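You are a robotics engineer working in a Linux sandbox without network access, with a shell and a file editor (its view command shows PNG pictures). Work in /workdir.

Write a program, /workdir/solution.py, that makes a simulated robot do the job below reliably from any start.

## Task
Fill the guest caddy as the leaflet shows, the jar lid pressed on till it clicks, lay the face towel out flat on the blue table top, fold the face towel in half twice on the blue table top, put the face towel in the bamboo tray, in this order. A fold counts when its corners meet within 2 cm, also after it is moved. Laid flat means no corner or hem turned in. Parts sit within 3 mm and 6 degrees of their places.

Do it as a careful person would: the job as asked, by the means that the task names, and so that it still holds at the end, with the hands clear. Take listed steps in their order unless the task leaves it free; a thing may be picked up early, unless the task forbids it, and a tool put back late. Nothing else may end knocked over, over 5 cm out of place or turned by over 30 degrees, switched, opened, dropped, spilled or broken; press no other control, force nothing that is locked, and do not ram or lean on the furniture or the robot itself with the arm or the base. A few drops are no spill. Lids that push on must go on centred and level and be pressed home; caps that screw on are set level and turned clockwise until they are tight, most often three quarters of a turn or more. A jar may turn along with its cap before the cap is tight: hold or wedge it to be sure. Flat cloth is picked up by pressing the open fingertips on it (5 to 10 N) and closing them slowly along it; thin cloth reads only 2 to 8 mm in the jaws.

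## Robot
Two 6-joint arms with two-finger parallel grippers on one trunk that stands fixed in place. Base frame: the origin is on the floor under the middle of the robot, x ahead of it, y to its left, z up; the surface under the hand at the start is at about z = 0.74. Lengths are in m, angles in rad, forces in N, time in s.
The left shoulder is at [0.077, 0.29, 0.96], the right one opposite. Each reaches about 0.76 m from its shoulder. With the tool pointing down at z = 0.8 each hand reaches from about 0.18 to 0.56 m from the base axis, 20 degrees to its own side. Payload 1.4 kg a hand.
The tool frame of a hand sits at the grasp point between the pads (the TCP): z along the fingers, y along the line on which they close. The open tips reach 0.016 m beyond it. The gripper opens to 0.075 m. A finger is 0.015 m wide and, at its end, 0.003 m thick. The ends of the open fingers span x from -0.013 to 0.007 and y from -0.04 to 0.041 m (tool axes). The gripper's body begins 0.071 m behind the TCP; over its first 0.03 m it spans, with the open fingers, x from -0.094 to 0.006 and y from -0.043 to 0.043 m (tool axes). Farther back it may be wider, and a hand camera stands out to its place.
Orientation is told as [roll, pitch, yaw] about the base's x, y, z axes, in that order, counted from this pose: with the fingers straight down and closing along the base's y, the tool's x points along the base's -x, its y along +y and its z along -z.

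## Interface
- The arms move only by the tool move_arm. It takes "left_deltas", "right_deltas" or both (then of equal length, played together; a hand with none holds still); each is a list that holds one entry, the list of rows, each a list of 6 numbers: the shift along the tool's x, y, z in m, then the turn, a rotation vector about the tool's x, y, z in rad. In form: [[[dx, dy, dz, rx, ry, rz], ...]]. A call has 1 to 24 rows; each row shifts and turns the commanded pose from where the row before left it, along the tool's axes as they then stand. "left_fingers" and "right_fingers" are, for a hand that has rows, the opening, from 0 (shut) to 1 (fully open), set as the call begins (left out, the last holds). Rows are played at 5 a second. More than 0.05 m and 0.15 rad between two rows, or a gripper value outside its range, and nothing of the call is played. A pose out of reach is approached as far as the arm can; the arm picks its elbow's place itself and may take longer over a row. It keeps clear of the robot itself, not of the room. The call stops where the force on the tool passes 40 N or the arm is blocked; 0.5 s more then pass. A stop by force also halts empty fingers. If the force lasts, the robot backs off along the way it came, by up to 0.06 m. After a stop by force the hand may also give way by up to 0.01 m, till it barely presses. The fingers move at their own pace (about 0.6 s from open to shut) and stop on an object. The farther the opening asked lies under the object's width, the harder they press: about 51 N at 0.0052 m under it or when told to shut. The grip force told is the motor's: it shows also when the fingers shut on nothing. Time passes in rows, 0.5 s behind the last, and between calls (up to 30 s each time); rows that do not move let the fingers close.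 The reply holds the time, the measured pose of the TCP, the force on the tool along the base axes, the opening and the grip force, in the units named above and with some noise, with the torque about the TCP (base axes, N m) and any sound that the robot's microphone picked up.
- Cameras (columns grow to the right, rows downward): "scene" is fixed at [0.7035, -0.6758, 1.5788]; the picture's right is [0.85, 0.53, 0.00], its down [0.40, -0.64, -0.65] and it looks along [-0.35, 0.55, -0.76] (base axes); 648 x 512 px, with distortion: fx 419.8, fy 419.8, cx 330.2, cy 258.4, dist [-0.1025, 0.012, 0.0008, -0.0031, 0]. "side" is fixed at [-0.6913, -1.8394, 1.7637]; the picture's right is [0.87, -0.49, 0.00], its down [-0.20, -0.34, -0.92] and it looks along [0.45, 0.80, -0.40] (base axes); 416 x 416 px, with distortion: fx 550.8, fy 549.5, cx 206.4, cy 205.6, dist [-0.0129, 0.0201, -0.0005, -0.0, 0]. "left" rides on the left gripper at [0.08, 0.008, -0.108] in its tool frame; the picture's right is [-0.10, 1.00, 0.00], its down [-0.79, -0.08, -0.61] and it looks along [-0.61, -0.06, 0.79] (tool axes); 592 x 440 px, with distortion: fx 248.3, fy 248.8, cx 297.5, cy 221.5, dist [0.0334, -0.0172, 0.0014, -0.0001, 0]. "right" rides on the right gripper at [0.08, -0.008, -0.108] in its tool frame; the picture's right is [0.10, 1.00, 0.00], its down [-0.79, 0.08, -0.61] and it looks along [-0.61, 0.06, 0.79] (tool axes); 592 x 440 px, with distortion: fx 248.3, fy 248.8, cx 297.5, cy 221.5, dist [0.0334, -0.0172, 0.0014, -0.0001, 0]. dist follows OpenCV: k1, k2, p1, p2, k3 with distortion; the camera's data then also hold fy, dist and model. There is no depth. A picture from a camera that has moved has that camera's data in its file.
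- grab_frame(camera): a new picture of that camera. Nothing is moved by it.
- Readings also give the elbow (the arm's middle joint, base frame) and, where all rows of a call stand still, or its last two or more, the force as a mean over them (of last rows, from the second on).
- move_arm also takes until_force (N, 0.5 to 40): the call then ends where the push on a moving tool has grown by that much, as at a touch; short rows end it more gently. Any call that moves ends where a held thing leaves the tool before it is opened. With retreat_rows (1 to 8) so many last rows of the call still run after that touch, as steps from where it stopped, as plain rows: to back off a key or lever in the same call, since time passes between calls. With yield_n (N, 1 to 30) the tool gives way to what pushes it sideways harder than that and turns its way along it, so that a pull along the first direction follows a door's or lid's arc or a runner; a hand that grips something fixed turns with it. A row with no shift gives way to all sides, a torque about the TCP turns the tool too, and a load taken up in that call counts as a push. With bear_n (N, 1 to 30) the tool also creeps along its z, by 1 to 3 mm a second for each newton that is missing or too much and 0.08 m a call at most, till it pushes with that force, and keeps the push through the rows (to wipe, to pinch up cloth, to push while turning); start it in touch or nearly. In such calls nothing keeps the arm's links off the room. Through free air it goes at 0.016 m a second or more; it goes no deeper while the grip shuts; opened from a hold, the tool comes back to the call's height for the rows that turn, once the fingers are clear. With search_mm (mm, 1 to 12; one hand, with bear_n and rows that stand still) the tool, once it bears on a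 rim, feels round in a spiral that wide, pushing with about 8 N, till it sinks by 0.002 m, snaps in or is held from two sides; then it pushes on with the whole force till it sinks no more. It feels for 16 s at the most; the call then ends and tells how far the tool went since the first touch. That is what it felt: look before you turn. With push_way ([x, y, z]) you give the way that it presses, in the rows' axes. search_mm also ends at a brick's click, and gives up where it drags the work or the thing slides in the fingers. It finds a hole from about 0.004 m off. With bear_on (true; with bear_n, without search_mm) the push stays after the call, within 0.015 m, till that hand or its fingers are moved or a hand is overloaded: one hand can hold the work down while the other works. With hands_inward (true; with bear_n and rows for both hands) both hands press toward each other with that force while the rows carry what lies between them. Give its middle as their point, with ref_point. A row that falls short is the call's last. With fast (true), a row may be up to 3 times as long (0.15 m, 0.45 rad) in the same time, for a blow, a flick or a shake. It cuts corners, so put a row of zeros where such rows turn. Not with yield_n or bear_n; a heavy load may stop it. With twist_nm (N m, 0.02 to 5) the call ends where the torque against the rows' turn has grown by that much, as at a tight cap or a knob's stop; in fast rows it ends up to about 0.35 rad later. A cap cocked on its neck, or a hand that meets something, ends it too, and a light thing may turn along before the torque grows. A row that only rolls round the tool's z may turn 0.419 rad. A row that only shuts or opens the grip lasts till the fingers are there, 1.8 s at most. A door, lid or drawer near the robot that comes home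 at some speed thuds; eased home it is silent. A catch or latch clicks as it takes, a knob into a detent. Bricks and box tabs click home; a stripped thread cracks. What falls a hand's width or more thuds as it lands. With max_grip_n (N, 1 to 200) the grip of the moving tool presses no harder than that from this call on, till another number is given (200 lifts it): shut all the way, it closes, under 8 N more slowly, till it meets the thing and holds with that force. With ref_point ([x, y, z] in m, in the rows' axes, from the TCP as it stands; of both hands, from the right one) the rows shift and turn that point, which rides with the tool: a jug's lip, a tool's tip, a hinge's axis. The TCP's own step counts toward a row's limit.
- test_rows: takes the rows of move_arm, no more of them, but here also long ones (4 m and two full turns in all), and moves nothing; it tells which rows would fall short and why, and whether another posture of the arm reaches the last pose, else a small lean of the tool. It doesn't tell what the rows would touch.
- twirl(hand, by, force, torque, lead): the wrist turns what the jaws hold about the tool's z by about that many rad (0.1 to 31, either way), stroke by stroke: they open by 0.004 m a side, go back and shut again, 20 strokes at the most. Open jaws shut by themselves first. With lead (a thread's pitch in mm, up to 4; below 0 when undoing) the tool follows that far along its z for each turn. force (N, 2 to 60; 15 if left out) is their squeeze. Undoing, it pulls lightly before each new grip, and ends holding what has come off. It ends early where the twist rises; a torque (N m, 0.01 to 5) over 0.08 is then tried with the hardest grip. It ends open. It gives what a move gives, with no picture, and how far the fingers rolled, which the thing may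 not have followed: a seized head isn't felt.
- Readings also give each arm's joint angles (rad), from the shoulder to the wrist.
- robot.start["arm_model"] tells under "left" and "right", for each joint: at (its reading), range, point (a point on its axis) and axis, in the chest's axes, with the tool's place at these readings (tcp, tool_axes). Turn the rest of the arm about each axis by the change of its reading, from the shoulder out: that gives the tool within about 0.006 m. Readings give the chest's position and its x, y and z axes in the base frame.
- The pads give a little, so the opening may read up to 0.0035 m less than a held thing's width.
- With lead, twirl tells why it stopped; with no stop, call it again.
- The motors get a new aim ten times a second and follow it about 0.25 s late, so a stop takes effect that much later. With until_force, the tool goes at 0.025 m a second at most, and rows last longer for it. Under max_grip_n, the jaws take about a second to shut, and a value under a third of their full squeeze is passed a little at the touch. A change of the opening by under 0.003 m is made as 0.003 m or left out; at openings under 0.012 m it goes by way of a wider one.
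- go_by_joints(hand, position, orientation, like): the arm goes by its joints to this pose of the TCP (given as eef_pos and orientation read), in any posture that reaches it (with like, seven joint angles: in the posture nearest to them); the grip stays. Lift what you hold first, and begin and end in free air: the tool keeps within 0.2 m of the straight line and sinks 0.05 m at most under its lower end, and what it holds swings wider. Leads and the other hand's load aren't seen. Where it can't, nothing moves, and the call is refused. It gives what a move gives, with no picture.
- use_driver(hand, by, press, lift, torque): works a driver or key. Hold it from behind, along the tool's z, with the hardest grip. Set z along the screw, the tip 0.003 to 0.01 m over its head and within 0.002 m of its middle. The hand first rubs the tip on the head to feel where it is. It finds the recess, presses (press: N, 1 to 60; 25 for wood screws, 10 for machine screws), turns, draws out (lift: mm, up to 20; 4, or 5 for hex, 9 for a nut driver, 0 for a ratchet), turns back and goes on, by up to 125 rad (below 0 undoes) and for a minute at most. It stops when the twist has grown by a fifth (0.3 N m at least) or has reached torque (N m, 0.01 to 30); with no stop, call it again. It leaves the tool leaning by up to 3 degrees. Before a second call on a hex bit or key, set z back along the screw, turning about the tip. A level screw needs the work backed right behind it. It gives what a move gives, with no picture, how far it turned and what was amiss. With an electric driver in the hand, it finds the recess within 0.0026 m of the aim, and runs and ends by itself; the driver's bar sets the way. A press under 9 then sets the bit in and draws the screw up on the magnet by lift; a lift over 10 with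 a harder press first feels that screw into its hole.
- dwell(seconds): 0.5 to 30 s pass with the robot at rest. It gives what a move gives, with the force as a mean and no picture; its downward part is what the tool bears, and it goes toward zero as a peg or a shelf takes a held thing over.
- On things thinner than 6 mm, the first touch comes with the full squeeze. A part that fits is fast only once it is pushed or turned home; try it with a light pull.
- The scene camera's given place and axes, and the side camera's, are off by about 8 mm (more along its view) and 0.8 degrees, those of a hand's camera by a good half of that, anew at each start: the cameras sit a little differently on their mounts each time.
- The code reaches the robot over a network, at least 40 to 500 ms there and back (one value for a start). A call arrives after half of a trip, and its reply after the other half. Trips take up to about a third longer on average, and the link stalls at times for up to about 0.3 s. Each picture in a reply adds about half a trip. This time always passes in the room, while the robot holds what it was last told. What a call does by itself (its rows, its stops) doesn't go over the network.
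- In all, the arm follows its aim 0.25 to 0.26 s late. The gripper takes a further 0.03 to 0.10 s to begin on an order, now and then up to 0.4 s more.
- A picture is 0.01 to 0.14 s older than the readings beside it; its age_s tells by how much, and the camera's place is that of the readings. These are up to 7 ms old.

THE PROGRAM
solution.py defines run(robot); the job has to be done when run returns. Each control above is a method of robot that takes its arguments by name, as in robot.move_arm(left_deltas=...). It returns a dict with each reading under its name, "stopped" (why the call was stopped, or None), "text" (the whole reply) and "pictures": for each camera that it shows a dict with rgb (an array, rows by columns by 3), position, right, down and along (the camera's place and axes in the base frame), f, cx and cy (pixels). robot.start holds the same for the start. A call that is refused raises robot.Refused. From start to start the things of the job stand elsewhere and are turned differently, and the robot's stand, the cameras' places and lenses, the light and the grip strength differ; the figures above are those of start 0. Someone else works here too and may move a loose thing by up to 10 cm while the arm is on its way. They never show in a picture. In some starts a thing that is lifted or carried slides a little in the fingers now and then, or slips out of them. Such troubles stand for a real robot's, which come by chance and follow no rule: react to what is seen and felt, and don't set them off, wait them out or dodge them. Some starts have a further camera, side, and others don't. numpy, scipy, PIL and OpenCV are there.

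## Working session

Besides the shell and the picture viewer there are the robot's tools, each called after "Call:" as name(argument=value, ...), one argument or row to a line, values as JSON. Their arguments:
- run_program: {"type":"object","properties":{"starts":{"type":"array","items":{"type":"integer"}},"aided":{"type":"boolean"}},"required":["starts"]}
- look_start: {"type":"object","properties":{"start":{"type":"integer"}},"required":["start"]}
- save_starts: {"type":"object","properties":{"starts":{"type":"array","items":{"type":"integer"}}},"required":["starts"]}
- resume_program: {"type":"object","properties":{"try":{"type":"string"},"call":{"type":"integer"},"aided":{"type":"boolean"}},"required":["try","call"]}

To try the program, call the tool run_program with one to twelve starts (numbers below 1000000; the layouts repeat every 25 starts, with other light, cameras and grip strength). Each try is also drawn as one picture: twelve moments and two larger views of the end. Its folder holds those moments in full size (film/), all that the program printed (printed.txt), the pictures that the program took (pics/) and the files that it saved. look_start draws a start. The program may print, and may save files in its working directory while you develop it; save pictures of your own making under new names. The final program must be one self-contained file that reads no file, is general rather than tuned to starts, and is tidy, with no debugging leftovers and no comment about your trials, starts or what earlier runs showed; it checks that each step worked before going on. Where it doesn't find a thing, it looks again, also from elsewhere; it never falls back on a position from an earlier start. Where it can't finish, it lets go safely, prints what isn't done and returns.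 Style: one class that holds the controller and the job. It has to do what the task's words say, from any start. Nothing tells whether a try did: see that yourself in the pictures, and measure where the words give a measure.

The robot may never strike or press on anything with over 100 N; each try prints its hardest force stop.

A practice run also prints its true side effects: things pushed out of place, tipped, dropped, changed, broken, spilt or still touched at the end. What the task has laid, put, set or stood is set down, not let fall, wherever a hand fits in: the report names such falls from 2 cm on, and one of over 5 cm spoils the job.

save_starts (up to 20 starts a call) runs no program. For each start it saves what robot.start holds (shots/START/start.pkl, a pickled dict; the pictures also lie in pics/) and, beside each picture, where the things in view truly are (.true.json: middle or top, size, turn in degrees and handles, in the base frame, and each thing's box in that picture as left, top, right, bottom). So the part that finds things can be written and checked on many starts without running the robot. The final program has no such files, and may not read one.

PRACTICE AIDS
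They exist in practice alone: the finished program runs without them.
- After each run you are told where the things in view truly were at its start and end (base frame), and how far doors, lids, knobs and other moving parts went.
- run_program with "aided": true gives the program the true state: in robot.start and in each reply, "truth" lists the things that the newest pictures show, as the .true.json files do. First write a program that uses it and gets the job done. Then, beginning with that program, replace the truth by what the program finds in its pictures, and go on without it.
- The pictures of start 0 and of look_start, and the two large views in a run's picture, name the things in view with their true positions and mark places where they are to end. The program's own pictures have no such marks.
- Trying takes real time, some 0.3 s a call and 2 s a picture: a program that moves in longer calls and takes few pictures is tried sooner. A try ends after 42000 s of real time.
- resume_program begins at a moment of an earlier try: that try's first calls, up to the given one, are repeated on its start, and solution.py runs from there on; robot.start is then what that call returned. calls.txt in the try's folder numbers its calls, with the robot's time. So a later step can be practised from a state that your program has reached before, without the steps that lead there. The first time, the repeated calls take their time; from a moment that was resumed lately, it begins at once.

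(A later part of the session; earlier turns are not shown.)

```bash
cd /workdir; cat src/65_parts.py src/90_job.py
```

```text
    # ------------------------------------------------------------------------ planning holds

    def seat(self, name):
        """The pose in which a part belongs."""
        caddy, (along, height) = self.things["caddy"], SEATS[name]
        return Record(p=caddy.p + caddy.axes @ [0.0, along, height], axes=caddy.axes)

    def obstacles(self, name, thing, but=()):
        """What the hand has to keep off as it holds a part at a place, cloth included."""
        near = self.cloth[norm(self.cloth - thing.p[:2]) < 0.06]
        bed = HOLDS[name].bed if thing.p[2] > TABLE and not lies(thing) else ()
        return self.solids(name, *but, *bed) + [
            solid(at(xy, TABLE), np.eye(3), (0.006, 0.006, 0.025), 0.006) for xy in near]

    def hold_pose(self, name, thing, grip, yaw, pitch):
        axes, height = tool_axes(yaw, pitch), HOLDS[name].height
        if grip.rights:
            return thing.p + (height + 0.008) * thing.axes[:, 2] - 0.01 * axes[:, 2], axes
        height += 0.01 * max(0.0, np.sin(pitch)) + 0.003 * (name == "soap" and thing.p[2] > TABLE)
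        return thing.p + height * UP + grip.aside * axes[:, 1] - axes @ PAD, axes

    def sightline(self, pose, point, solids):
        """The gap beside the left camera's line of sight to a point."""
        line = np.linspace(pose[0] + pose[1] @ self.cameras["left"][0], point, 15)
        return min(gaps(line, solids).min(), gaps(line, [STAND]).min() - 0.015)

    def best_hold(self, name, thing, grip, pitch, taking=False, but=()):
        """How much room the left hand has at best round a part, and its yaw for that."""
        facing, rise = self.bearing("left", thing.p), HOLDS[name].rise
        yaws = facing + np.arange(-2.0, 2.01, 0.2)
        if SHAPES[name].period:
            yaws = yaw_of(thing.axes) + grip.turn + np.array([0.0, np.pi])
        if lies(thing):
            yaws = yaw_of(thing.axes) + np.array([np.pi * (pitch > 0)])
        best, solids = (-1.0, 0.0), self.obstacles(name, thing, but)
        opening = min(grip.width + (0.024 if taking else 0.01), OPENING)
        for yaw in sorted(wrap(yaws - facing) + facing, key=lambda y: abs(y - facing / 2)):
            bias = 0.001 * abs(yaw - facing / 2)
            pose = self.hold_pose(name, thing, grip, yaw, pitch)
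            room = min(0.01, gaps(HAND_BODY @ pose[1].T + pose[0], [TOP])[0] - 0.003)
            if taking:
                top = thing.p + SHAPES[name].size[2] * thing.axes[:, 2]
                room = min(room, self.sightline(raised(pose, rise), top, solids))
            if room > max(0.0, best[0] + bias):
                best = max(best, (min(room, self.room("left", pose, opening, rise, solids)) - bias, yaw))
        return best

    def plan_hold(self, name, goal, least=0.001, but=()):
        """The grip, and the hand's yaw and pitch at the part and at the goal; None where they
        leave less than the least room.  A lying part is turned up about the jaws' line."""
        plans, thing = [], self.things[name]
        for i, grip in enumerate([HOLDS[name].righting] if lies(thing) else HOLDS[name].grips):
            for pitch in PITCHES:
                put_pitch = pitch + grip.rights * (-np.pi / 2 if pitch > 0 else np.pi / 2)
                take, yaw = self.best_hold(name, thing, grip, pitch, True, but)
                put, put_yaw = self.best_hold(name, goal, grip, put_pitch) if take > least else (0, 0)
                if put > least:
                    pose = self.hold_pose(name, goal, grip, put_yaw, put_pitch)
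                    stretch = max(0.0, 1.1 - reach(self.true_arm("left"), *pose)[0][2])
                    value = min(take, put) + 0.2 * (take + put) - 0.01 * stretch \
                        - 0.006 * max(abs(pitch), abs(put_pitch)) - 0.004 * bool(i)
                    plans.append(Record(grip=grip, yaw=yaw, pitch=pitch, put_yaw=put_yaw,
                                        put_pitch=put_pitch, value=value))
            if any(plan.value > 0.006 for plan in plans):
                break
        return max(plans, key=lambda plan: plan.value, default=None)

    def free_places(self, name):
        """Places on the table where a part may wait, the freest first."""
        caddy, solids = self.things["caddy"], self.solids(*[name] * lies(self.things[name]))

        def freedom(xy):
            return min(0.09, gaps(at(xy, TABLE + 0.01)[None], solids).min(),
                       *norm(self.cloth - xy)) - 0.1 * norm(xy - self.things[name].p[:2])

        places = np.array(list(product(np.arange(max(self.near_edge() + 0.07, 0.28), 0.52, 0.03),
                                       caddy.p[1] + np.arange(-0.3, 0.2, 0.03))))
        return [Record(p=at(xy, TABLE), axes=caddy.axes)
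                for xy in sorted(places, key=freedom, reverse=True)[:12]]

    # ------------------------------------------------------------------------ handling parts

    def approach(self, name, goal):
        """Brings the open hand over a part, till a picture from there shows it where it should be.
        Gives the plan for its hold."""
        for _ in range(4):
            if name not in self.things:
                self.find([name])
            plan, before = self.plan_hold(name, goal), self.things[name]
            if plan is None:
                raise Trouble(f"no room to take the {name}")
            pose = self.hold_pose(name, before, plan.grip, plan.yaw, plan.pitch)
            self.travel({"left": raised(pose, HOLDS[name].rise)}, min(OPENING, plan.grip.width + 0.024))
            view = self.look("left")
            if not self.fit_part(view, name, 0.6):
                if not self.see_part([view], name, before.p):
                    del self.things[name]
                    continue
                self.fit_part(view, name)
            thing = self.things[name]
            if lies(thing) != lies(before):
                break
            turn = wrap(yaw_of(thing.axes) - yaw_of(before.axes), np.pi)
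            turn *= bool(SHAPES[name].period or lies(thing))
            if norm(thing.p - before.p) < 0.008 and abs(turn) < 0.2:
                plan.yaw += turn
                return plan
        raise Trouble(f"the {name} is not as it seemed")

    def pick(self, name, goal):
        """Takes a part up in a hold that also suits its goal."""
        hand, hold, plan = "left", HOLDS[name], self.approach(name, goal)
        pose = self.hold_pose(name, self.things[name], plan.grip, plan.yaw, plan.pitch)
        stop = self.go(hand, raised(pose, hold.rise - 0.005), raised(pose, 0.001), step=0.015)
        self.settle(hand, pose, 0.002)
        aimed_at = self.things[name]
        if stop or not self.fit_part(self.look(hand), name) \
                or norm(self.things[name].p - aimed_at.p) > 0.012:
            raise Trouble(stop or f"the {name} is not between the fingers")
        (p, axes), thing = self.pose(hand), self.things[name]
        self.grip({hand: 0.0}, max_grip_n=hold.force)
        squared = yawed(wrap(yaw_of(axes) - plan.grip.turn - yaw_of(thing.axes), np.pi)) @ thing.axes
        middle = (thing.p + hold.height * thing.axes[:, 2] - p) @ axes * [1, 0, 1]
        self.held[name] = Record(
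            hand=hand, plan=plan, axes=axes.T @ squared,
            p=middle - [0.0, plan.grip.aside, 0.0] - hold.height * squared[:, 2] @ axes)
        lift = 0.016 + hold.depth * (thing.p[2] == self.seat(name).p[2])
        stop = self.has(name) and self.go(hand, raised(pose, lift), step=0.008)
        if stop or not self.has(name):
            raise Trouble(stop or f"missed the {name}")

    def has(self, name):
        """Whether the jaws stand as wide as the part that they are meant to hold."""
        width = self.held[name].plan.grip.width
        return abs(self.reading["left_opening"] - width + 0.001) < min(0.005, 0.55 * width)

    def see_held(self, view, name):
        """Finds where the part sits in the fingers, in which it may have slid or swung."""
        held, turn = self.held[name], np.kron(np.eye(2), view.tool)
        p, axes = view.tcp + view.tool @ held.p, view.tool @ held.axes
        hidden, rocks = self.covered(view, *SEATS), 0.01 + abs(held.plan.grip.aside)
        firm, slid = (
            fit_closely(view, name, p, axes, turn @ np.diag(spread) ** 2 @ turn.T, hidden, shifts)
            for spread, shifts in (([rocks, 0.015, 0.02, 0.003, 0.0007, 0.002], (0.0, 0.004, -0.004)),
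                                   ([rocks, 0.1, 0.02, 0.006, 0.0007, 0.006], (0.0, 0.007, -0.007, 0.014))))
        swung = norm(slid.twist[:3]) > 0.09 and slid.count > firm.count
        fit = slid if swung or slid.count > 1.12 * firm.count else firm
        if fit.share < 0.4 or not self.has(name):
            raise Trouble(f"the {name} is not where it was in the fingers")
        held.p, held.axes = (fit.p - view.tcp) @ view.tool, view.tool.T @ fit.axes

    def carry_pose(self, name, goal):
        """The pose of the hand that has the held part at the goal."""
        held = self.held[name]
        axes = goal.axes @ held.axes.T
        turn = wrap(held.plan.put_yaw - yaw_of(axes))
        if SHAPES[name].period:
            turn = np.pi * round(turn / np.pi)
        axes = yawed(turn) @ axes
        return goal.p - axes @ held.p, axes

    def release(self, name):
        """Opens the left hand's fingers a little and lifts them clear."""
        opening = np.clip(self.reading["left_opening"] + 0.011, 0.018, OPENING)
        self.grip({"left": opening})
        if self.reading["left_opening"] < opening - 0.005:
            raise Trouble(f"the fingers have no room to let go of the {name}")
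        del self.held[name]
        pose, rise = self.pose("left"), HOLDS[name].rise
        self.go("left", raised(pose, rise - 0.02), self.lifted("left", pose, pose[0][2] + rise), step=0.015)

    def set_down(self, name, place):
        """Stands the held part on the table."""
        self.travel({"left": raised(self.carry_pose(name, place), 0.02)})
        with suppress(Trouble):
            self.see_held(self.look("left"), name)
        if self.go("left", self.carry_pose(name, place), step=0.006, press=4.0, rest=1):
            raise Trouble(f"could not set the {name} down")
        self.go("left", self.pose("left"))
        self.things[name] = place
        self.release(name)

    def set_aside(self, name, least):
        """Stands a part up at a free place, if there is that much room; tells if it did."""
        for place in self.free_places(name)[::2]:
            if self.plan_hold(name, place, least):
                self.pick(name, place)
                self.set_down(name, place)
                return True
        return False

    def make_room(self, name, least):
        """Sets aside a part that keeps the hand from this one, or else this one itself; tells
        if it did."""
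        loose = [other for other in SEATS if other in self.things and other not in self.seated]
        loose.sort(key=lambda other: norm(self.things[other].p - self.things[name].p))
        goal = self.free_places(name)[0] if lies(self.things[name]) else self.seat(name)
        hindering = [other for other in loose[1:4] if self.plan_hold(name, goal, least, [other])]
        return any(self.set_aside(other, least) for other in hindering + loose[:3])

    def stand_up(self, name):
        """Has a good look at a part that seems to have fallen over, and stands it up again."""
        self.travel({"left": self.vantage("left", self.things[name].p + circle(0.08, 0.0))}, OPENING)
        view = self.look("left")
        if not (self.see_part([view], name, self.things[name].p) and self.fit_part(view, name)):
            del self.things[name]
        elif lies(self.things[name]) and not (self.set_aside(name, 0.002) or self.make_room(name, 0.002)):
            raise Trouble(f"no room to stand the {name} up")

    def insert(self, name):
        """Lines the held part up just over its seat and lowers it; anew where it does not go home."""
        hand, depth = "left", HOLDS[name].depth
        for nudge in NUDGES:
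            for _ in range(3):
                goal = raised(self.carry_pose(name, self.seat(name)), depth + 0.016)
                self.travel({hand: goal})
                view = self.look(hand)
                self.see_held(view, name)
                if "caddy" not in view.landmarks:
                    self.travel({hand: self.vantage(hand, self.things["caddy"].p + circle(0.13, 0.0))})
                    self.look(hand)
                elif norm(self.carry_pose(name, self.seat(name))[0] - goal[0]) < depth + 0.024:
                    break
            else:
                raise Trouble("the caddy does not stay in sight")
            for over in (0.009, 0.004):
                p, axes = self.carry_pose(name, self.seat(name))
                pose = p + at(axes[:2, :2] @ nudge, 0.0), axes
                self.go(hand, raised(pose, depth + over), step=0.005, rest=1)
                if over > 0.005:
                    self.see_held(self.look(hand), name)
            self.settle(hand, raised(pose, depth + over), 0.001, 5)
            if self.goes_home(name, pose):
                return self.release(name)
            self.go(hand, raised(pose, depth + 0.012), step=0.008)
        raise Trouble(f"the {name} does not go into its seat")

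    def goes_home(self, name, pose):
        """Lowers the part; the lid has to click and the others to sink in.  The soap has no walls
        to guide it, so it is lined up just clear of the dish's floor."""
        def sunk():
            if name == "lid":
                return "snap" in "".join(self.heard)
            return self.pose(hand)[0][2] < pose[0][2] + 0.0028

        hand, self.heard = "left", []
        if name == "soap":
            pose = raised(pose, 0.003)
            self.go(hand, pose, step=0.004, rest=1)
            self.settle(hand, pose, 0.001, 8)
            return norm((self.pose(hand)[0] - pose[0]) * [1, 1, 0.5]) < 0.0014
        self.go(hand, pose, step=0.005, press=3.0, rest=1)
        for force in (12.0, 18.0, 24.0, 30.0) * (name == "lid"):
            if not sunk():
                self.go(hand, self.pose(hand), press=force, rest=1)
        home = sunk()
        self.go(hand, self.pose(hand))
        return home

    def check_seated(self, name):
        """Looks at the part that was just let go; from farther off too, where it does not show."""
        for again in (False, True):
            self.things[name] = self.seat(name)
            if again:
                self.travel({"left": self.vantage("left", self.seat(name).p + circle(0.06, 0.0))})
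            view = self.look("left")
            self.things[name] = self.seat(name)
            if self.fit_part(view, name):
                break
        else:
            del self.things[name]
            raise Trouble(f"the {name} is not in its seat")
        thing, seat = self.things[name], self.seat(name)
        askew = norm(thing.p - seat.p) > (0.0025 if name == "soap" else 0.006)
        if SHAPES[name].period:
            askew |= abs(wrap(yaw_of(thing.axes) - yaw_of(seat.axes), np.pi)) > 0.08 or self.leans(view, name)
        if askew:
            raise Trouble(f"the {name} is not right in its seat")
        self.seated.append(name)

    def free_hand(self):
        """After a mishap: sets down what the left hand still has, and lifts the hand clear."""
        for name in list(self.held):
            self.grip({"left": 0.0}, max_grip_n=HOLDS[name].force)
            plan = self.held[name].plan
            for place in self.free_places(name) * self.has(name):
                room, plan.put_yaw = self.best_hold(name, place, plan.grip, plan.put_pitch)
                if room > 0.003:
                    self.go("left", raised(self.pose("left"), HOLDS[name].depth + 0.006), step=0.008)
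                    return self.set_down(name, place)
            del self.things[name]
            self.release(name)
        if self.pose("left")[0][2] < 0.85:
            self.go("left", self.lifted("left", self.pose("left"), 0.86), step=0.015)

    def seat_part(self, name):
        for attempt in range(12):
            try:
                self.free_hand()
                if name not in self.things:
                    self.find([name])
                least = ROOMY if attempt < 2 else 0.001
                if lies(self.things[name]):
                    self.stand_up(name)
                elif self.plan_hold(name, self.seat(name), least) or not self.make_room(name, least):
                    self.pick(name, self.seat(name))
                    self.insert(name)
                    return self.check_seated(name)
            except Trouble as trouble:
                self.had_mishap = True
                print("Caddy:", trouble)
        raise Trouble(f"the {name} is not in its seat")

    # ------------------------------------------------------------------------ the job

    def look_around(self):
        with suppress(Trouble):
            self.find([*LANDMARK, *SEATS], HANDS)
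        if any(name not in self.things for name in LANDMARK):
            raise Trouble("cannot find the caddy and the tray")
        self.park("right")

    def do_job(self):
        steps = [("find the things", self.look_around)]
        steps += [(f"put the {name} in its place", partial(self.seat_part, name)) for name in SEATS]
        steps += [("fold the towel and put it in the tray", self.do_towel)]
        try:
            while steps:
                steps[0][1]()
                del steps[0]
        except (Trouble, self.robot.Refused) as trouble:
            print(f"Giving up: {trouble}.  Not done:", "; ".join(words for words, _ in steps))
        else:
            print("The job is done.")
        with suppress(Trouble, self.robot.Refused):
            if self.held:
                self.free_hand()
            self.park(*HANDS)


def run(robot):
    GuestCaddyJob(robot).do_job()
```

```bash
cd /workdir; cat src/70_towel.py
```

```text
    # ------------------------------------------------------------------------ handling cloth

    def see_towel(self, points, z=CLOTH):
        """The towel's whole outline, from as many places as that takes; it is expected at points."""
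        views, cloth = [], None
        for hand in ("right", "left") * 3:
            wider = points + 0.02 * unit(points - points.mean(0))
            self.park(OTHER[hand])
            self.travel({hand: self.vantage(hand, np.insert(wider, 2, TABLE, 1))}, OPENING)
            views.append(self.look(hand))
            cloth = cloth_outline(views, z)
            if cloth is None:
                points = self.towel_place() + [0.03, 0.15 * (len(views) % 3 - 1)]
            elif cloth.seen.mean() < 0.985:
                beyond = cloth.points[~cloth.seen][::5]
                points = np.vstack([beyond + 0.02 * unit(beyond - cloth.middle), cloth.points[::60]])
            elif len(views) < 2 and all(neat_corners(cloth, n) is None for n in range(3)):
                points = cloth.points[::20]
            else:
                break
        if cloth is None:
            raise Trouble("cannot find the towel")
        low, high = cloth.points.min(0), cloth.points.max(0)
        self.heap = solid(at((low + high) / 2, TABLE), np.eye(3), (*(high - low) / 2, 0.04))
        return cloth

    def towel_place(self):
        """Corners of the freest square for the flat towel: near left, near right, far right and
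        far left."""
        solids, best = self.solids(), (-np.inf, None)
        columns = [Record(**{**vars(box), "half": box.half + 0.1 * UP}) for box in solids]
        square = TOWEL / 2 * np.array([[-1, 1], [-1, -1], [1, -1], [1, 1]])
        sheet = block(square[1:3, 0] + [0.0, DRAG / 2], square[2:, 1], (0.0, 0.0), 0.02)
        shoulders = np.array([self.arms[hand].points[0, :2] for hand in HANDS + HANDS[::-1]])
        edge = self.table_front or self.things["tray"].p[0] - SHAPES["tray"].size[0]
        front = max(edge + 0.01, STAND.half[0] + 0.03)
        wanted = [0.025 if box is self.leaflet else 0.02 + 1.3 * box.half[2] for box in solids]
        for x, y, yaw in product(front + np.arange(0.15, 0.24, 0.005), np.arange(-0.3, 0.15, 0.007),
                                 (0.0, -0.1, 0.1, -0.2)):
            corners = square @ yawed(yaw)[:2, :2].T + [x, y]
            far = norm(corners - shoulders).max()
            near = corners[:, 0].min()
            value = min(near - front, 0.022) + 0.15 * min(near, 0.28) - 0.4 * max(far - 0.62, 0.0) \
                - 0.01 * far - 0.04 * abs(yaw)
            if value > best[0]:
                room = gaps(sheet @ yawed(yaw).T + [x, y, CLOTH], columns)
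                value -= (0.4 * np.maximum(wanted - room, 0) + 2 * np.maximum(0.008 - room, 0)).sum()
                best = max(best, (value, corners), key=lambda option: option[0])
        return best[1]

    def tip(self, hand):
        p, axes = self.pose(hand)
        return p + axes @ TIP

    def attitude(self, hand):
        """Yaw, pitch and roll of a hand."""
        p, axes = self.pose(hand)
        yaw, roll, back = Rotation.from_matrix(axes @ DOWN).as_euler("ZXY")
        return np.array([self.facing(hand, p, yaw), -back, roll])

    def facing(self, hand, p, yaw):
        """The same yaw, counted within half a turn of the arm's bearing."""
        return self.bearing(hand, p) + wrap(yaw - self.bearing(hand, p))

    def spot(self, hand, corners, tip, yaw, roll=0.0, opening=PINCH, pitches=PITCHES, but=()):
        """The fingers' ends at a place by some corners, the hand as upright as can be; or None."""
        yaw = self.facing(hand, tip, yaw)
        for pitch in sorted(pitches, key=abs):
            if self.room(hand, tip_at(tip, tool_axes(yaw, pitch, roll)), opening, 0.04,
                         self.solids(*but)) > 0.006:
                return Record(corners=[Record(**vars(corner)) for corner in corners], tip=tip,
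                              attitude=np.array([yaw, pitch, roll]),
                              cost=abs(pitch) + 0.1 * abs(yaw - self.bearing(hand, tip)))
        return None

    def aloft(self, hand, tips, attitudes):
        """Poses with the fingers' ends at the tips, leaning where the arm needs it."""
        def pose(i, lean):
            across = turned_left(unit(tips[i][:2] - self.arms[hand].points[0, :2]))
            return tip_at(tips[i], rot(-lean * at(across, 0.0)) @ tool_axes(*attitudes[i]))

        def least_lean(i):
            leans = sorted(np.arange(-0.6, 1.5, 0.1), key=abs)
            for solids in (self.solids("tray"), []):
                for lean in leans:
                    if self.room(hand, pose(i, lean), 0.01, 0.0, solids) > 0.005:
                        return lean
            return 0.0

        leans = np.array([least_lean(i) for i in range(len(tips))])
        slope = 0.1 * np.abs(np.arange(len(tips))[:, None] - np.arange(len(tips)))
        leans = np.maximum((leans - slope).max(1), 0.0) + np.minimum((leans + slope).min(1), 0.0)
        return [pose(i, lean) for i, lean in enumerate(leans)]

    def carry(self, lines, attitudes, step, **options):
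        """Takes the fingers' ends along lines of as many points, in step with each other, while
        each hand turns evenly to an attitude."""
        lines = {hand: np.array([self.tip(hand), *line]) for hand, line in lines.items()}
        turns = {hand: (self.attitude(hand), attitudes[hand]) for hand in lines}
        run = np.cumsum([0.0, *np.max([norm(np.diff(line, axis=0)) for line in lines.values()], 0)])
        count = max(run[-1] / step, *(norm(last - first) / 0.12 for first, last in turns.values()))
        shares = np.linspace(0.0, 1.0, int(count) + 2)[1:]
        stop = self.move({hand: self.aloft(
            hand, np.column_stack([np.interp(shares * run[-1], run, values) for values in line.T]),
            turns[hand][0] + np.outer(shares, turns[hand][1] - turns[hand][0]))
            for hand, line in lines.items()}, step=0.07, **options)
        if stop:
            raise Trouble(stop)

    def sight(self, spots, finder, opening=PINCH):
        """Looks at the spots' corners from just above, and moves the spots along with them."""
        for _ in range(2):
            self.travel({hand: self.aloft(
                hand, [at(np.mean([c.xy + INSET * c.inward for c in spot.corners], 0), CLOTH + 0.055)],
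                [spot.attitude * [1, 1, 0]])[0] for hand, spot in spots.items()}, opening)
            moved = 0.0
            for hand, spot in spots.items():
                view = self.look(hand)
                for corner in spot.corners:
                    shift = finder(view, corner) - corner.xy
                    corner.xy, moved = corner.xy + shift, max(moved, norm(shift))
                    spot.tip = spot.tip + at(shift / len(spot.corners), 0.0)
            if moved < 0.015:
                break

    def press_on(self, poses, opening, force, over):
        """Sets open fingers down at poses, from a well found place so high over them."""
        self.move({hand: [raised(pose, 0.04), raised(pose, over)] for hand, pose in poses.items()},
                  step=0.02, fingers=dict.fromkeys(poses, opening))
        for hand, pose in poses.items():
            self.settle(hand, raised(pose, over), 0.0015, 2)
        stop = self.move({hand: [pose] for hand, pose in poses.items()}, step=0.008, press=force,
                         rest=1)
        if stop:
            raise Trouble(stop)

    def holds_cloth(self, hand, layers=1):
        return SQUEEZED[layers] < self.reading[hand + "_opening"] < 0.02

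    def pinch(self, spots, finder=near_corner, tries=3, opening=PINCH):
        """Presses the open fingers on the cloth and shuts them; after a miss, farther in."""
        for _ in range(tries):
            self.sight(spots, finder, opening)
            poses = {hand: pose_of(spot) for hand, spot in spots.items()}
            self.press_on(poses, opening, 6.0, 0.03)
            self.grip(dict.fromkeys(spots, 0.0), max_grip_n=50.0)
            self.move({hand: [raised(pose, 0.015)] for hand, pose in poses.items()}, step=0.01)
            spots = {hand: spot for hand, spot in spots.items() if not self.holds_cloth(hand)}
            if not spots:
                return
            self.withdraw(spots)
            for spot in spots.values():
                spot.tip = spot.tip + at(0.006 * np.mean([c.inward for c in spot.corners], 0), 0.0)
        raise Trouble("missed the towel")

    def scoop(self, spot, inward, layers, opening, depth):
        """The right hand takes all layers at an edge: the hand leans, and its lower finger slides
        along the table and so deep under the edge as the fingers shut.  Gives the way from the
        spot's corner to the fingers."""
        hand, thickness = "right", LAYER * layers
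        self.sight({hand: spot}, partial(square_corner, z=TABLE + thickness / 2 + 0.002), OPENING)
        p, axes = pose_of(spot)
        upper = np.sign(spot.attitude[2]) * axes[:, 1]
        self.press_on({hand: (p + at(-0.007 * inward, 0.0) + opening / 2 * upper, axes)},
                      opening, 7.0, thickness + 0.004)
        shut = p + at(depth * inward, 0.8 * thickness - 0.002) + 0.002 * upper
        q = reach(self.true_arm(hand), shut, axes)[0]
        way = q + self.give(hand, q, -7.0 * UP) - self.aims[hand]
        stop = self.play({hand: self.aims[hand] + np.outer(np.linspace(0.2, 1.0, 5), way)},
                         {hand: 0.0}, max_grip_n=50.0)
        if stop or not self.holds_cloth(hand, layers):
            self.let_slip({hand: -depth * inward}, 0.8 * opening)
            raise Trouble(stop or "missed a layer of the towel")
        return self.tip(hand)[:2] - spot.corners[0].xy

    def edge_spot(self, corner, inward, along, far, roll, opening):
        """Where the right hand begins to scoop an edge, so far along it from a corner."""
        spot = self.spot("right", [Record(xy=corner, inward=unit(inward + along))],
                         at(corner + far * along, TABLE), heading(np.sign(roll) * inward) - np.pi / 2,
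                         roll, opening, but=["tray"])
        if spot is None:
            raise Trouble("no way to take the towel's edge")
        self.park("left")
        return spot

    def let_slip(self, outwards, opening=0.03):
        """Opens the fingers a little and draws them off the cloth, so far outwards and then up."""
        self.grip(dict.fromkeys(outwards, opening), rows=2)
        self.carry({hand: [self.tip(hand) + at(share * way, rise)
                           for share, rise in ((0.45, 0.003), (1.0, 0.015), (1.3, 0.06))]
                    for hand, way in outwards.items()},
                   {hand: self.attitude(hand) for hand in outwards}, 0.009)

    def withdraw(self, hands):
        """Opens the fingers and lifts the hands clear of the cloth."""
        self.grip(dict.fromkeys(hands, PINCH), rows=2)
        self.move({hand: [self.lifted(hand, self.pose(hand), 0.84)] for hand in hands}, step=0.02)

    def put_cloth_down(self, square, ends=HANDS):
        """Draws out over the square what still hangs from the hands, and lets go of it; ends
        tells which hand goes to the near left corner and which to the near right."""
        hanging = [hand for hand in HANDS if self.holds_cloth(hand) and self.tip(hand)[2] > TABLE + 0.04]
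        lines, ahead = {}, unit(square[3] - square[0])
        for hand, corner in zip(ends, corners_of(square)):
            # Cloth that hangs from one corner is drawn on the slant, which squares one of its hems.
            way, most = (ahead, 0.24) if len(hanging) > 1 else (1.13 * corner.inward - 0.2 * ahead, 0.34)
            xy, z = corner.xy + 0.04 * corner.inward, self.tip(hand)[2]
            far = next((far for far in np.arange(min(z - TABLE, most), 0.0, -0.02)
                        if norm(xy + far * way - self.arms[hand].points[0, :2]) < 0.68), 0.0)
            lines[hand] = [at(xy + far * way, z), at(xy, TABLE + 0.02)]
        with suppress(Trouble):
            if hanging:
                self.carry({hand: lines[hand] for hand in hanging},
                           {hand: self.attitude(hand) * [1, 0, 0] for hand in hanging}, 0.02)
        with suppress(Trouble):
            self.withdraw(HANDS)

    # ------------------------------------------------------------------------ spreading the towel

    def take_spot(self, hand, corner, twist, inset=INSET, but=()):
        return self.spot(hand, [corner], at(corner.xy + inset * corner.inward, CLOTH),
                         heading(corner.inward) + SIDE[hand] * twist, but=but)

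    def put_spot(self, hand, corner, twist):
        """Where a hand that took a corner with this twist has it just above its place."""
        yaw = heading(corner.inward) + SIDE[hand] * twist
        shutting = yawed(yaw)[:2, 1]
        across = np.sign(shutting @ corner.inward) * shutting
        tip = at(corner.xy + (INSET + 0.003) * corner.inward + BITE * across, TABLE + 0.015)
        spot = self.spot(hand, [corner], tip, yaw, opening=0.025)
        return spot and Record(**vars(spot), outward=-0.018 * across)

    def pair(self, options):
        """The cheapest of each hand's options that keep the arms apart on their way; or None."""
        shares = np.linspace(0.0, 1.0, 4)
        for plan in sorted((dict(zip(options, choice)) for choice in product(*options.values())),
                           key=plan_cost):
            takes, puts = ([getattr(plan[hand], end) for hand in HANDS] for end in ("take", "put"))
            lines = swung([spot.tip for spot in takes], [spot.tip for spot in puts], shares)
            if all(self.apart({hand: tip_at(at(line[i], CLOTH), tool_axes(
                    *take.attitude + share * (put.attitude - take.attitude)))
                    for hand, line, take, put in zip(HANDS, lines, takes, puts)}, PINCH) > 0.02
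                   for i, share in enumerate(shares)):
                return plan
        return None

    def plan_lay(self, hem, square):
        """How the hands take a hem and lay it along the near side of the square; or None.  With
        its ends the other way round, the towel is turned over."""
        plans = []
        for over in (0, 1):
            options = {hand: [] for hand in HANDS}
            for hand, end, goal in zip(HANDS, np.roll(hem.ends, over), corners_of(square)):
                for twist, cost in TWISTS.items():
                    take = self.take_spot(hand, end, twist + over * np.pi / 2)
                    put = take and self.put_spot(hand, goal, twist)
                    if put:
                        cost *= max(1.0, end.turn / 1.6)
                        options[hand].append(Record(take=take, put=put,
                                                    cost=cost + take.cost + put.cost + 0.3 * over))
            plans.append(self.pair(options))
        return min(filter(None, plans), key=plan_cost, default=None)

    def best_lay(self, cloth, square):
        """The plan for the surest hem that needs little turning and was not tried in vain; or None."""
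        best = (6.0, None)
        for hem in hems(cloth)[:8]:
            a, b = (end.xy for end in hem.ends)
            again = sum(norm((a + b) / 2 - middle) < 0.04 for middle in self.hems_tried)
            doubt = hem.doubt + again * (0.3 if cloth.area > 0.9 * TOWEL ** 2 else 1.2) \
                + 0.4 * abs(wrap(heading(b - a) - heading(square[1] - square[0])))
            plan = doubt < best[0] - 0.3 and self.plan_lay(hem, square)
            if plan and doubt + 0.4 * plan_cost(plan) < best[0]:
                best = doubt + 0.4 * plan_cost(plan), plan
        return best[1]

    def lay(self, plan, square):
        """Lifts the towel by a hem till it hangs, and draws it out on the table towards the robot."""
        takes, puts = ({hand: getattr(plan[hand], end) for hand in HANDS} for end in ("take", "put"))
        ahead = unit(square[3] - square[0])
        lengths = {hand: (square[3] - puts[hand].tip[:2]) @ ahead for hand in HANDS}

        def over(hand, far, height):
            return at(puts[hand].tip[:2] + far * ahead, TABLE + height)

        beyond = next((far for far in np.arange(DRAG + 0.025, 0.02, -0.01) if all(
            norm((over(hand, lengths[hand] + far, 0.0) - self.arms[hand].points[0])[:2]) < 0.695
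            for hand in HANDS)), 0.02)
        self.pinch(takes)
        lines = swung([self.tip(hand) for hand in HANDS], [over(hand, 0.12, 0.0) for hand in HANDS],
                      (0.0, 0.3, 0.65, 1.0))
        tops = {hand: np.array([(self.bearing(hand, over(hand, 0.3, 0.0)) + 2 * put.attitude[0]) / 3,
                                0.0, 0.0]) for hand, put in puts.items()}
        self.carry({hand: [*map(at, line, TABLE + np.array([0.06, 0.11, 0.15, 0.19])),
                           over(hand, 0.2, 0.33), over(hand, lengths[hand] + beyond, 0.31)]
                    for hand, line in zip(HANDS, lines)}, tops, 0.025, rest=6)
        self.carry({hand: [over(hand, *station) for station in (
            (length + beyond, length + 0.025), (length + beyond - 0.005, length + 0.01),
            (length + beyond - 0.105, length - 0.035), (0.05, 0.04), (0.02, 0.02), (0.0, 0.015))]
            for hand, length in lengths.items()}, {hand: puts[hand].attitude for hand in HANDS}, 0.02)
        self.let_slip({hand: put.outward for hand, put in puts.items()})

    def tug(self, corners, square, height, end=None):
        """Lifts the towel so high by the first of the corners that a hand can take, and draws it
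        to an end of the square's near side, by default that hand's own."""
        for corner in corners:
            hands = sorted(HANDS, key=lambda hand: norm(self.arms[hand].points[0, :2] - corner.xy))
            for hand, twist in product(hands, TWISTS):
                take = self.take_spot(hand, corner, twist, INSET + 0.004, ["tray"])
                if take:
                    self.park(OTHER[hand])
                    self.pinch({hand: take})
                    xy, middle = self.tip(hand)[:2], square.mean(0)
                    yaw = self.bearing(hand, middle) if height > 0.1 else take.attitude[0]
                    self.carry({hand: [at(xy + share * height * (middle - xy), TABLE + rise * height)
                                       for share, rise in ((0.8, 0.4), (2.0, 1.0))]},
                               {hand: np.array([yaw, 0.0, 0.0])}, 0.025)
                    return self.put_cloth_down(square, HANDS[::1 if end in (None, hand) else -1])
        raise Trouble("no way to take the towel")

    def spread_out(self, cloth, square):
        """One step towards a flat towel: lays it out by a hem, draws in a hem that is too far off,
        or shakes other corners out."""
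        plan = self.best_lay(cloth, square)
        if plan:
            self.hems_tried.append(np.mean([plan[hand].take.corners[0].xy for hand in HANDS], 0))
            self.lay(plan, square)
            self.hems_tried.append(square[:2].mean(0))
            return
        self.hems_tried, self.tugs = [], self.tugs + 1
        near = [hem for hem in hems(cloth)[:2] if hem.doubt < 2.5
                and unit(hem.ends[1].xy - hem.ends[0].xy) @ unit(square[1] - square[0]) > 0.5]
        if near and self.tugs % 3:
            hand, corner = max(zip(HANDS, near[0].ends),
                               key=lambda end: norm(self.arms[end[0]].points[0, :2] - end[1].xy))
            self.tug([corner], square, 0.05, hand)
        else:
            corners = sorted(cloth_corners(cloth), key=lambda corner: corner.doubt)
            corners += [Record(xy=xy, inward=unit(cloth.middle - xy)) for xy in cloth.points[::120]]
            self.tug(np.roll(corners, -(self.tugs // 2 % 4)), square, 0.36)

    # ------------------------------------------------------------------------ folding the towel

    def crease_place(self, square):
        """The middle of the first crease and the way from there to the hems: close to the tray,
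        and turned where the right hand needs that to get round the left end."""
        rim = self.things["tray"].p[1] + SHAPES["tray"].size[1]
        ahead = yawed(np.clip(2.5 * (rim + 0.34), 0.0, 0.3))[:2, 0]
        corner = [max(square[:2, 0].min(), STAND.half[0] + 0.15) + TOWEL * ahead[1],
                  max(rim + 0.035 - 0.075 * ahead[1], -0.36)]
        return corner + TOWEL / 2 * turned_left(ahead), ahead

    def fold_once(self, flat, square, opening=0.036, aside=0.015):
        """Both hands lift the towel by the middles of its sides and lay it down doubled, its
        crease towards the robot.  Gives the corners where it is to be expected."""
        corners, spots = corners_of(flat), {}
        away = unit(flat[2:].sum(0) - flat[:2].sum(0))
        for hand, ends in zip(HANDS, ([0, 3], [1, 2])):
            inward = -SIDE[hand] * turned_left(away)
            spots[hand] = self.spot(hand, [corners[i] for i in ends],
                                    at(flat[ends].mean(0) + 0.025 * inward, CLOTH), heading(inward),
                                    pitches=(0.3, 0.45, 0.6, 0.7))
        if not all(spots.values()):
            raise Trouble("no way to take the towel's sides")
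        self.pinch(spots, square_corner, 1, opening)
        self.check_ridge(spots, away)
        span = norm(self.tip("left") - self.tip("right"))
        crease, ahead = self.crease_place(square)
        left = turned_left(ahead)

        def along(*stations):
            return {hand: [at(crease + (SIDE[hand] * span / 2 + share * aside) * left + far * ahead,
                              TABLE + height) for far, share, height in stations] for hand in HANDS}

        def leaning(roll):
            return {hand: np.array([heading(ahead) - SIDE[hand] * np.pi / 2, spot.attitude[1],
                                    SIDE[hand] * roll]) for hand, spot in spots.items()}

        lines = swung([self.tip(hand) for hand in HANDS],
                      [line[0] for line in along((0.18, 1.0, 0.0)).values()], (0.0, 0.0, 0.3, 0.65, 1.0))
        self.carry({hand: [*map(at, line, TABLE + np.array([0.06, 0.15, 0.165, 0.165, 0.165]))]
                    for hand, line in zip(HANDS, lines)}, leaning(0.2), 0.015, rest=6)
        self.carry(along((0.17, 1.0, 0.138), (0.118, 1.0, 0.1)), leaning(0.55), 0.012)
        self.carry(along((0.058, 1.0, 0.045), (0.03, 0.7, 0.024), (0.005, 0.0, 0.016)), leaning(0.7), 0.012)
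        self.let_slip({hand: -0.025 * ahead + SIDE[hand] * 0.012 * left for hand in HANDS})
        return crease + TOWEL / 2 * np.array([left, -left, ahead - left, ahead + left])

    def check_ridge(self, spots, away):
        """Sees that each hand has drawn in one even ridge, and no pleat beside it."""
        for hand, spot in spots.items():
            view = self.look(hand)
            near, far = (square_corner(view, Record(xy=corner.xy + drawn * away, inward=corner.inward))
                         for corner, drawn in zip(spot.corners, (0.02, -0.02)))
            drawn = (spot.corners[1].xy - spot.corners[0].xy - far + near) @ away
            self.ridge(hand, drawn)

    def ridge(self, hand, drawn):
        if not 0.025 < drawn < 0.052 or self.reading[hand + "_opening"] > 0.0065:
            raise Trouble("the towel is pleated between the fingers")

    def fold_again(self, half, square, opening=0.036, roll=0.33, depth=0.03, far=0.06, inside=0.009,
                   height=0.095, put_roll=0.85, low=0.02):
        """The right hand turns the left half of the doubled towel over onto the right half."""
        hand, left = "right", unit(half[[0, 3]].sum(0) - half[1:3].sum(0))
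        ahead = -turned_left(left)
        spot = self.edge_spot(half[3], -left, -ahead, far, -roll, opening)
        beside = (self.scoop(spot, -left, 2, opening, depth) @ ahead - 0.004) * ahead
        goal, start = Record(xy=half[2], inward=unit(left - ahead)), self.tip(hand)

        def arc(shares):
            end = at(goal.xy + beside + inside * left, TABLE + low)
            return [start + share * (end - start) + height * np.sin(np.pi * share) * UP
                    for share in shares]

        def leaning(roll):
            return {hand: np.array([*spot.attitude[:2], roll])}

        put_roll = next((roll for roll in np.arange(put_roll, 0.35, -0.1) if self.room(
            hand, tip_at(arc([1.0])[0], tool_axes(*leaning(roll)[hand])), 0.024, 0.0,
            self.solids()) > 0.003), 0.35)
        self.carry({hand: arc(np.linspace(0.05, 0.5, 10))}, leaning(0.25), 0.015)
        goal.xy = square_corner(self.look(hand), goal, CLOTH + 0.003)
        self.carry({hand: arc(np.linspace(0.55, 1.0, 10))}, leaning(put_roll), 0.012)
        self.let_slip({hand: -0.028 * left}, 0.024)
        return goal.xy + TOWEL / 2 * np.array([left - ahead, -ahead, 0 * ahead, left])

    def put_in_tray(self, quarter, square, far=0.055, put_roll=0.5, opening=0.052, roll=0.45, depth=0.026):
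        """Lifts the folded towel by its open side and draws it out in the tray."""
        hand, left = "right", unit(quarter[[0, 3]].sum(0) - quarter[1:3].sum(0))
        self.travel({hand: self.lifted(hand, (self.things["tray"].p + [-0.07, 0.0, 0.22],
                                              tool_axes(0.0, 0.1)), 0.0)}, OPENING)
        if "tray" not in self.look(hand).landmarks:
            del self.things["tray"]
            self.find(["tray"], [hand])
        spot = self.edge_spot(quarter[2], left, turned_left(left), far, roll, opening)
        beside = self.scoop(spot, left, 4, opening, depth) @ turned_left(left)
        tip, tray = self.tip(hand), self.things["tray"]
        self.carry({hand: [tip + at(far * left, height) for far, height in
                           ((0.02, 0.06), (0.07, 0.14), (0.09, 0.18))]},
                   {hand: spot.attitude * [1, 1, 0.5]}, 0.015)
        ahead = yawed(wrap(heading(tray.axes[:, 0]), np.pi / 2))[:2, 0]
        start = tray.p[:2] - (norm(quarter[2] - quarter[1]) / 2 - beside) * turned_left(ahead)

        def lead(stations, roll, step, **options):
            self.carry({hand: [at(start + far * ahead, TABLE + height) for far, height in stations]},
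                       {hand: np.array([heading(ahead) - np.pi / 2, spot.attitude[1], roll])}, step,
                       **options)

        lead([(0.085, 0.19)], 0.3, 0.02, rest=3)
        lead([(0.085, 0.16), (0.055, 0.115), (-0.005, 0.06), (-0.035, 0.035), (-0.052, 0.027)],
             put_roll, 0.012)
        self.let_slip({hand: -0.024 * ahead})
        return tray.p[:2] + ring(0.1, 0.1, 0.0, 0.0, 4)[:, :2]

    def in_tray(self, cloth):
        tray = self.things["tray"]
        return np.abs((cloth.points - tray.p[:2]) @ tray.axes[:2, :2]).max() < 0.108

    def do_towel(self):
        """Goes on from the farthest state that the towel shows, of those that it was brought to."""
        steps = (self.fold_once, self.fold_again, self.put_in_tray)
        square = self.towel_place()
        points, brought, spoilt = square + [0.04, 0.0], 0, 0
        for _ in range(30):
            try:
                cloth = self.see_towel(points, CLOTH + (0.0, 0.003, 0.008, 0.012)[brought])
                points, slack = cloth.points[::20], 0.004 * spoilt
                if brought == 3 and self.in_tray(cloth):
                    if spoilt > 3 or neat_corners(cloth, 2, slack + 0.008) is not None:
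                        return
                for folds in range(min(brought, 2), -1, -1):
                    corners = neat_corners(cloth, folds, slack * bool(folds))
                    if corners is not None and not self.in_tray(cloth):
                        brought, self.hems_tried = folds + 1, []
                        points = steps[folds](corners, square)
                        break
                else:
                    spoilt, brought, square = spoilt + bool(brought), 0, self.towel_place()
                    points = square
                    self.spread_out(cloth, square)
            except Trouble as trouble:
                print("Towel:", trouble)
                self.put_cloth_down(square)
        raise Trouble("the towel is not folded and in the tray")
```

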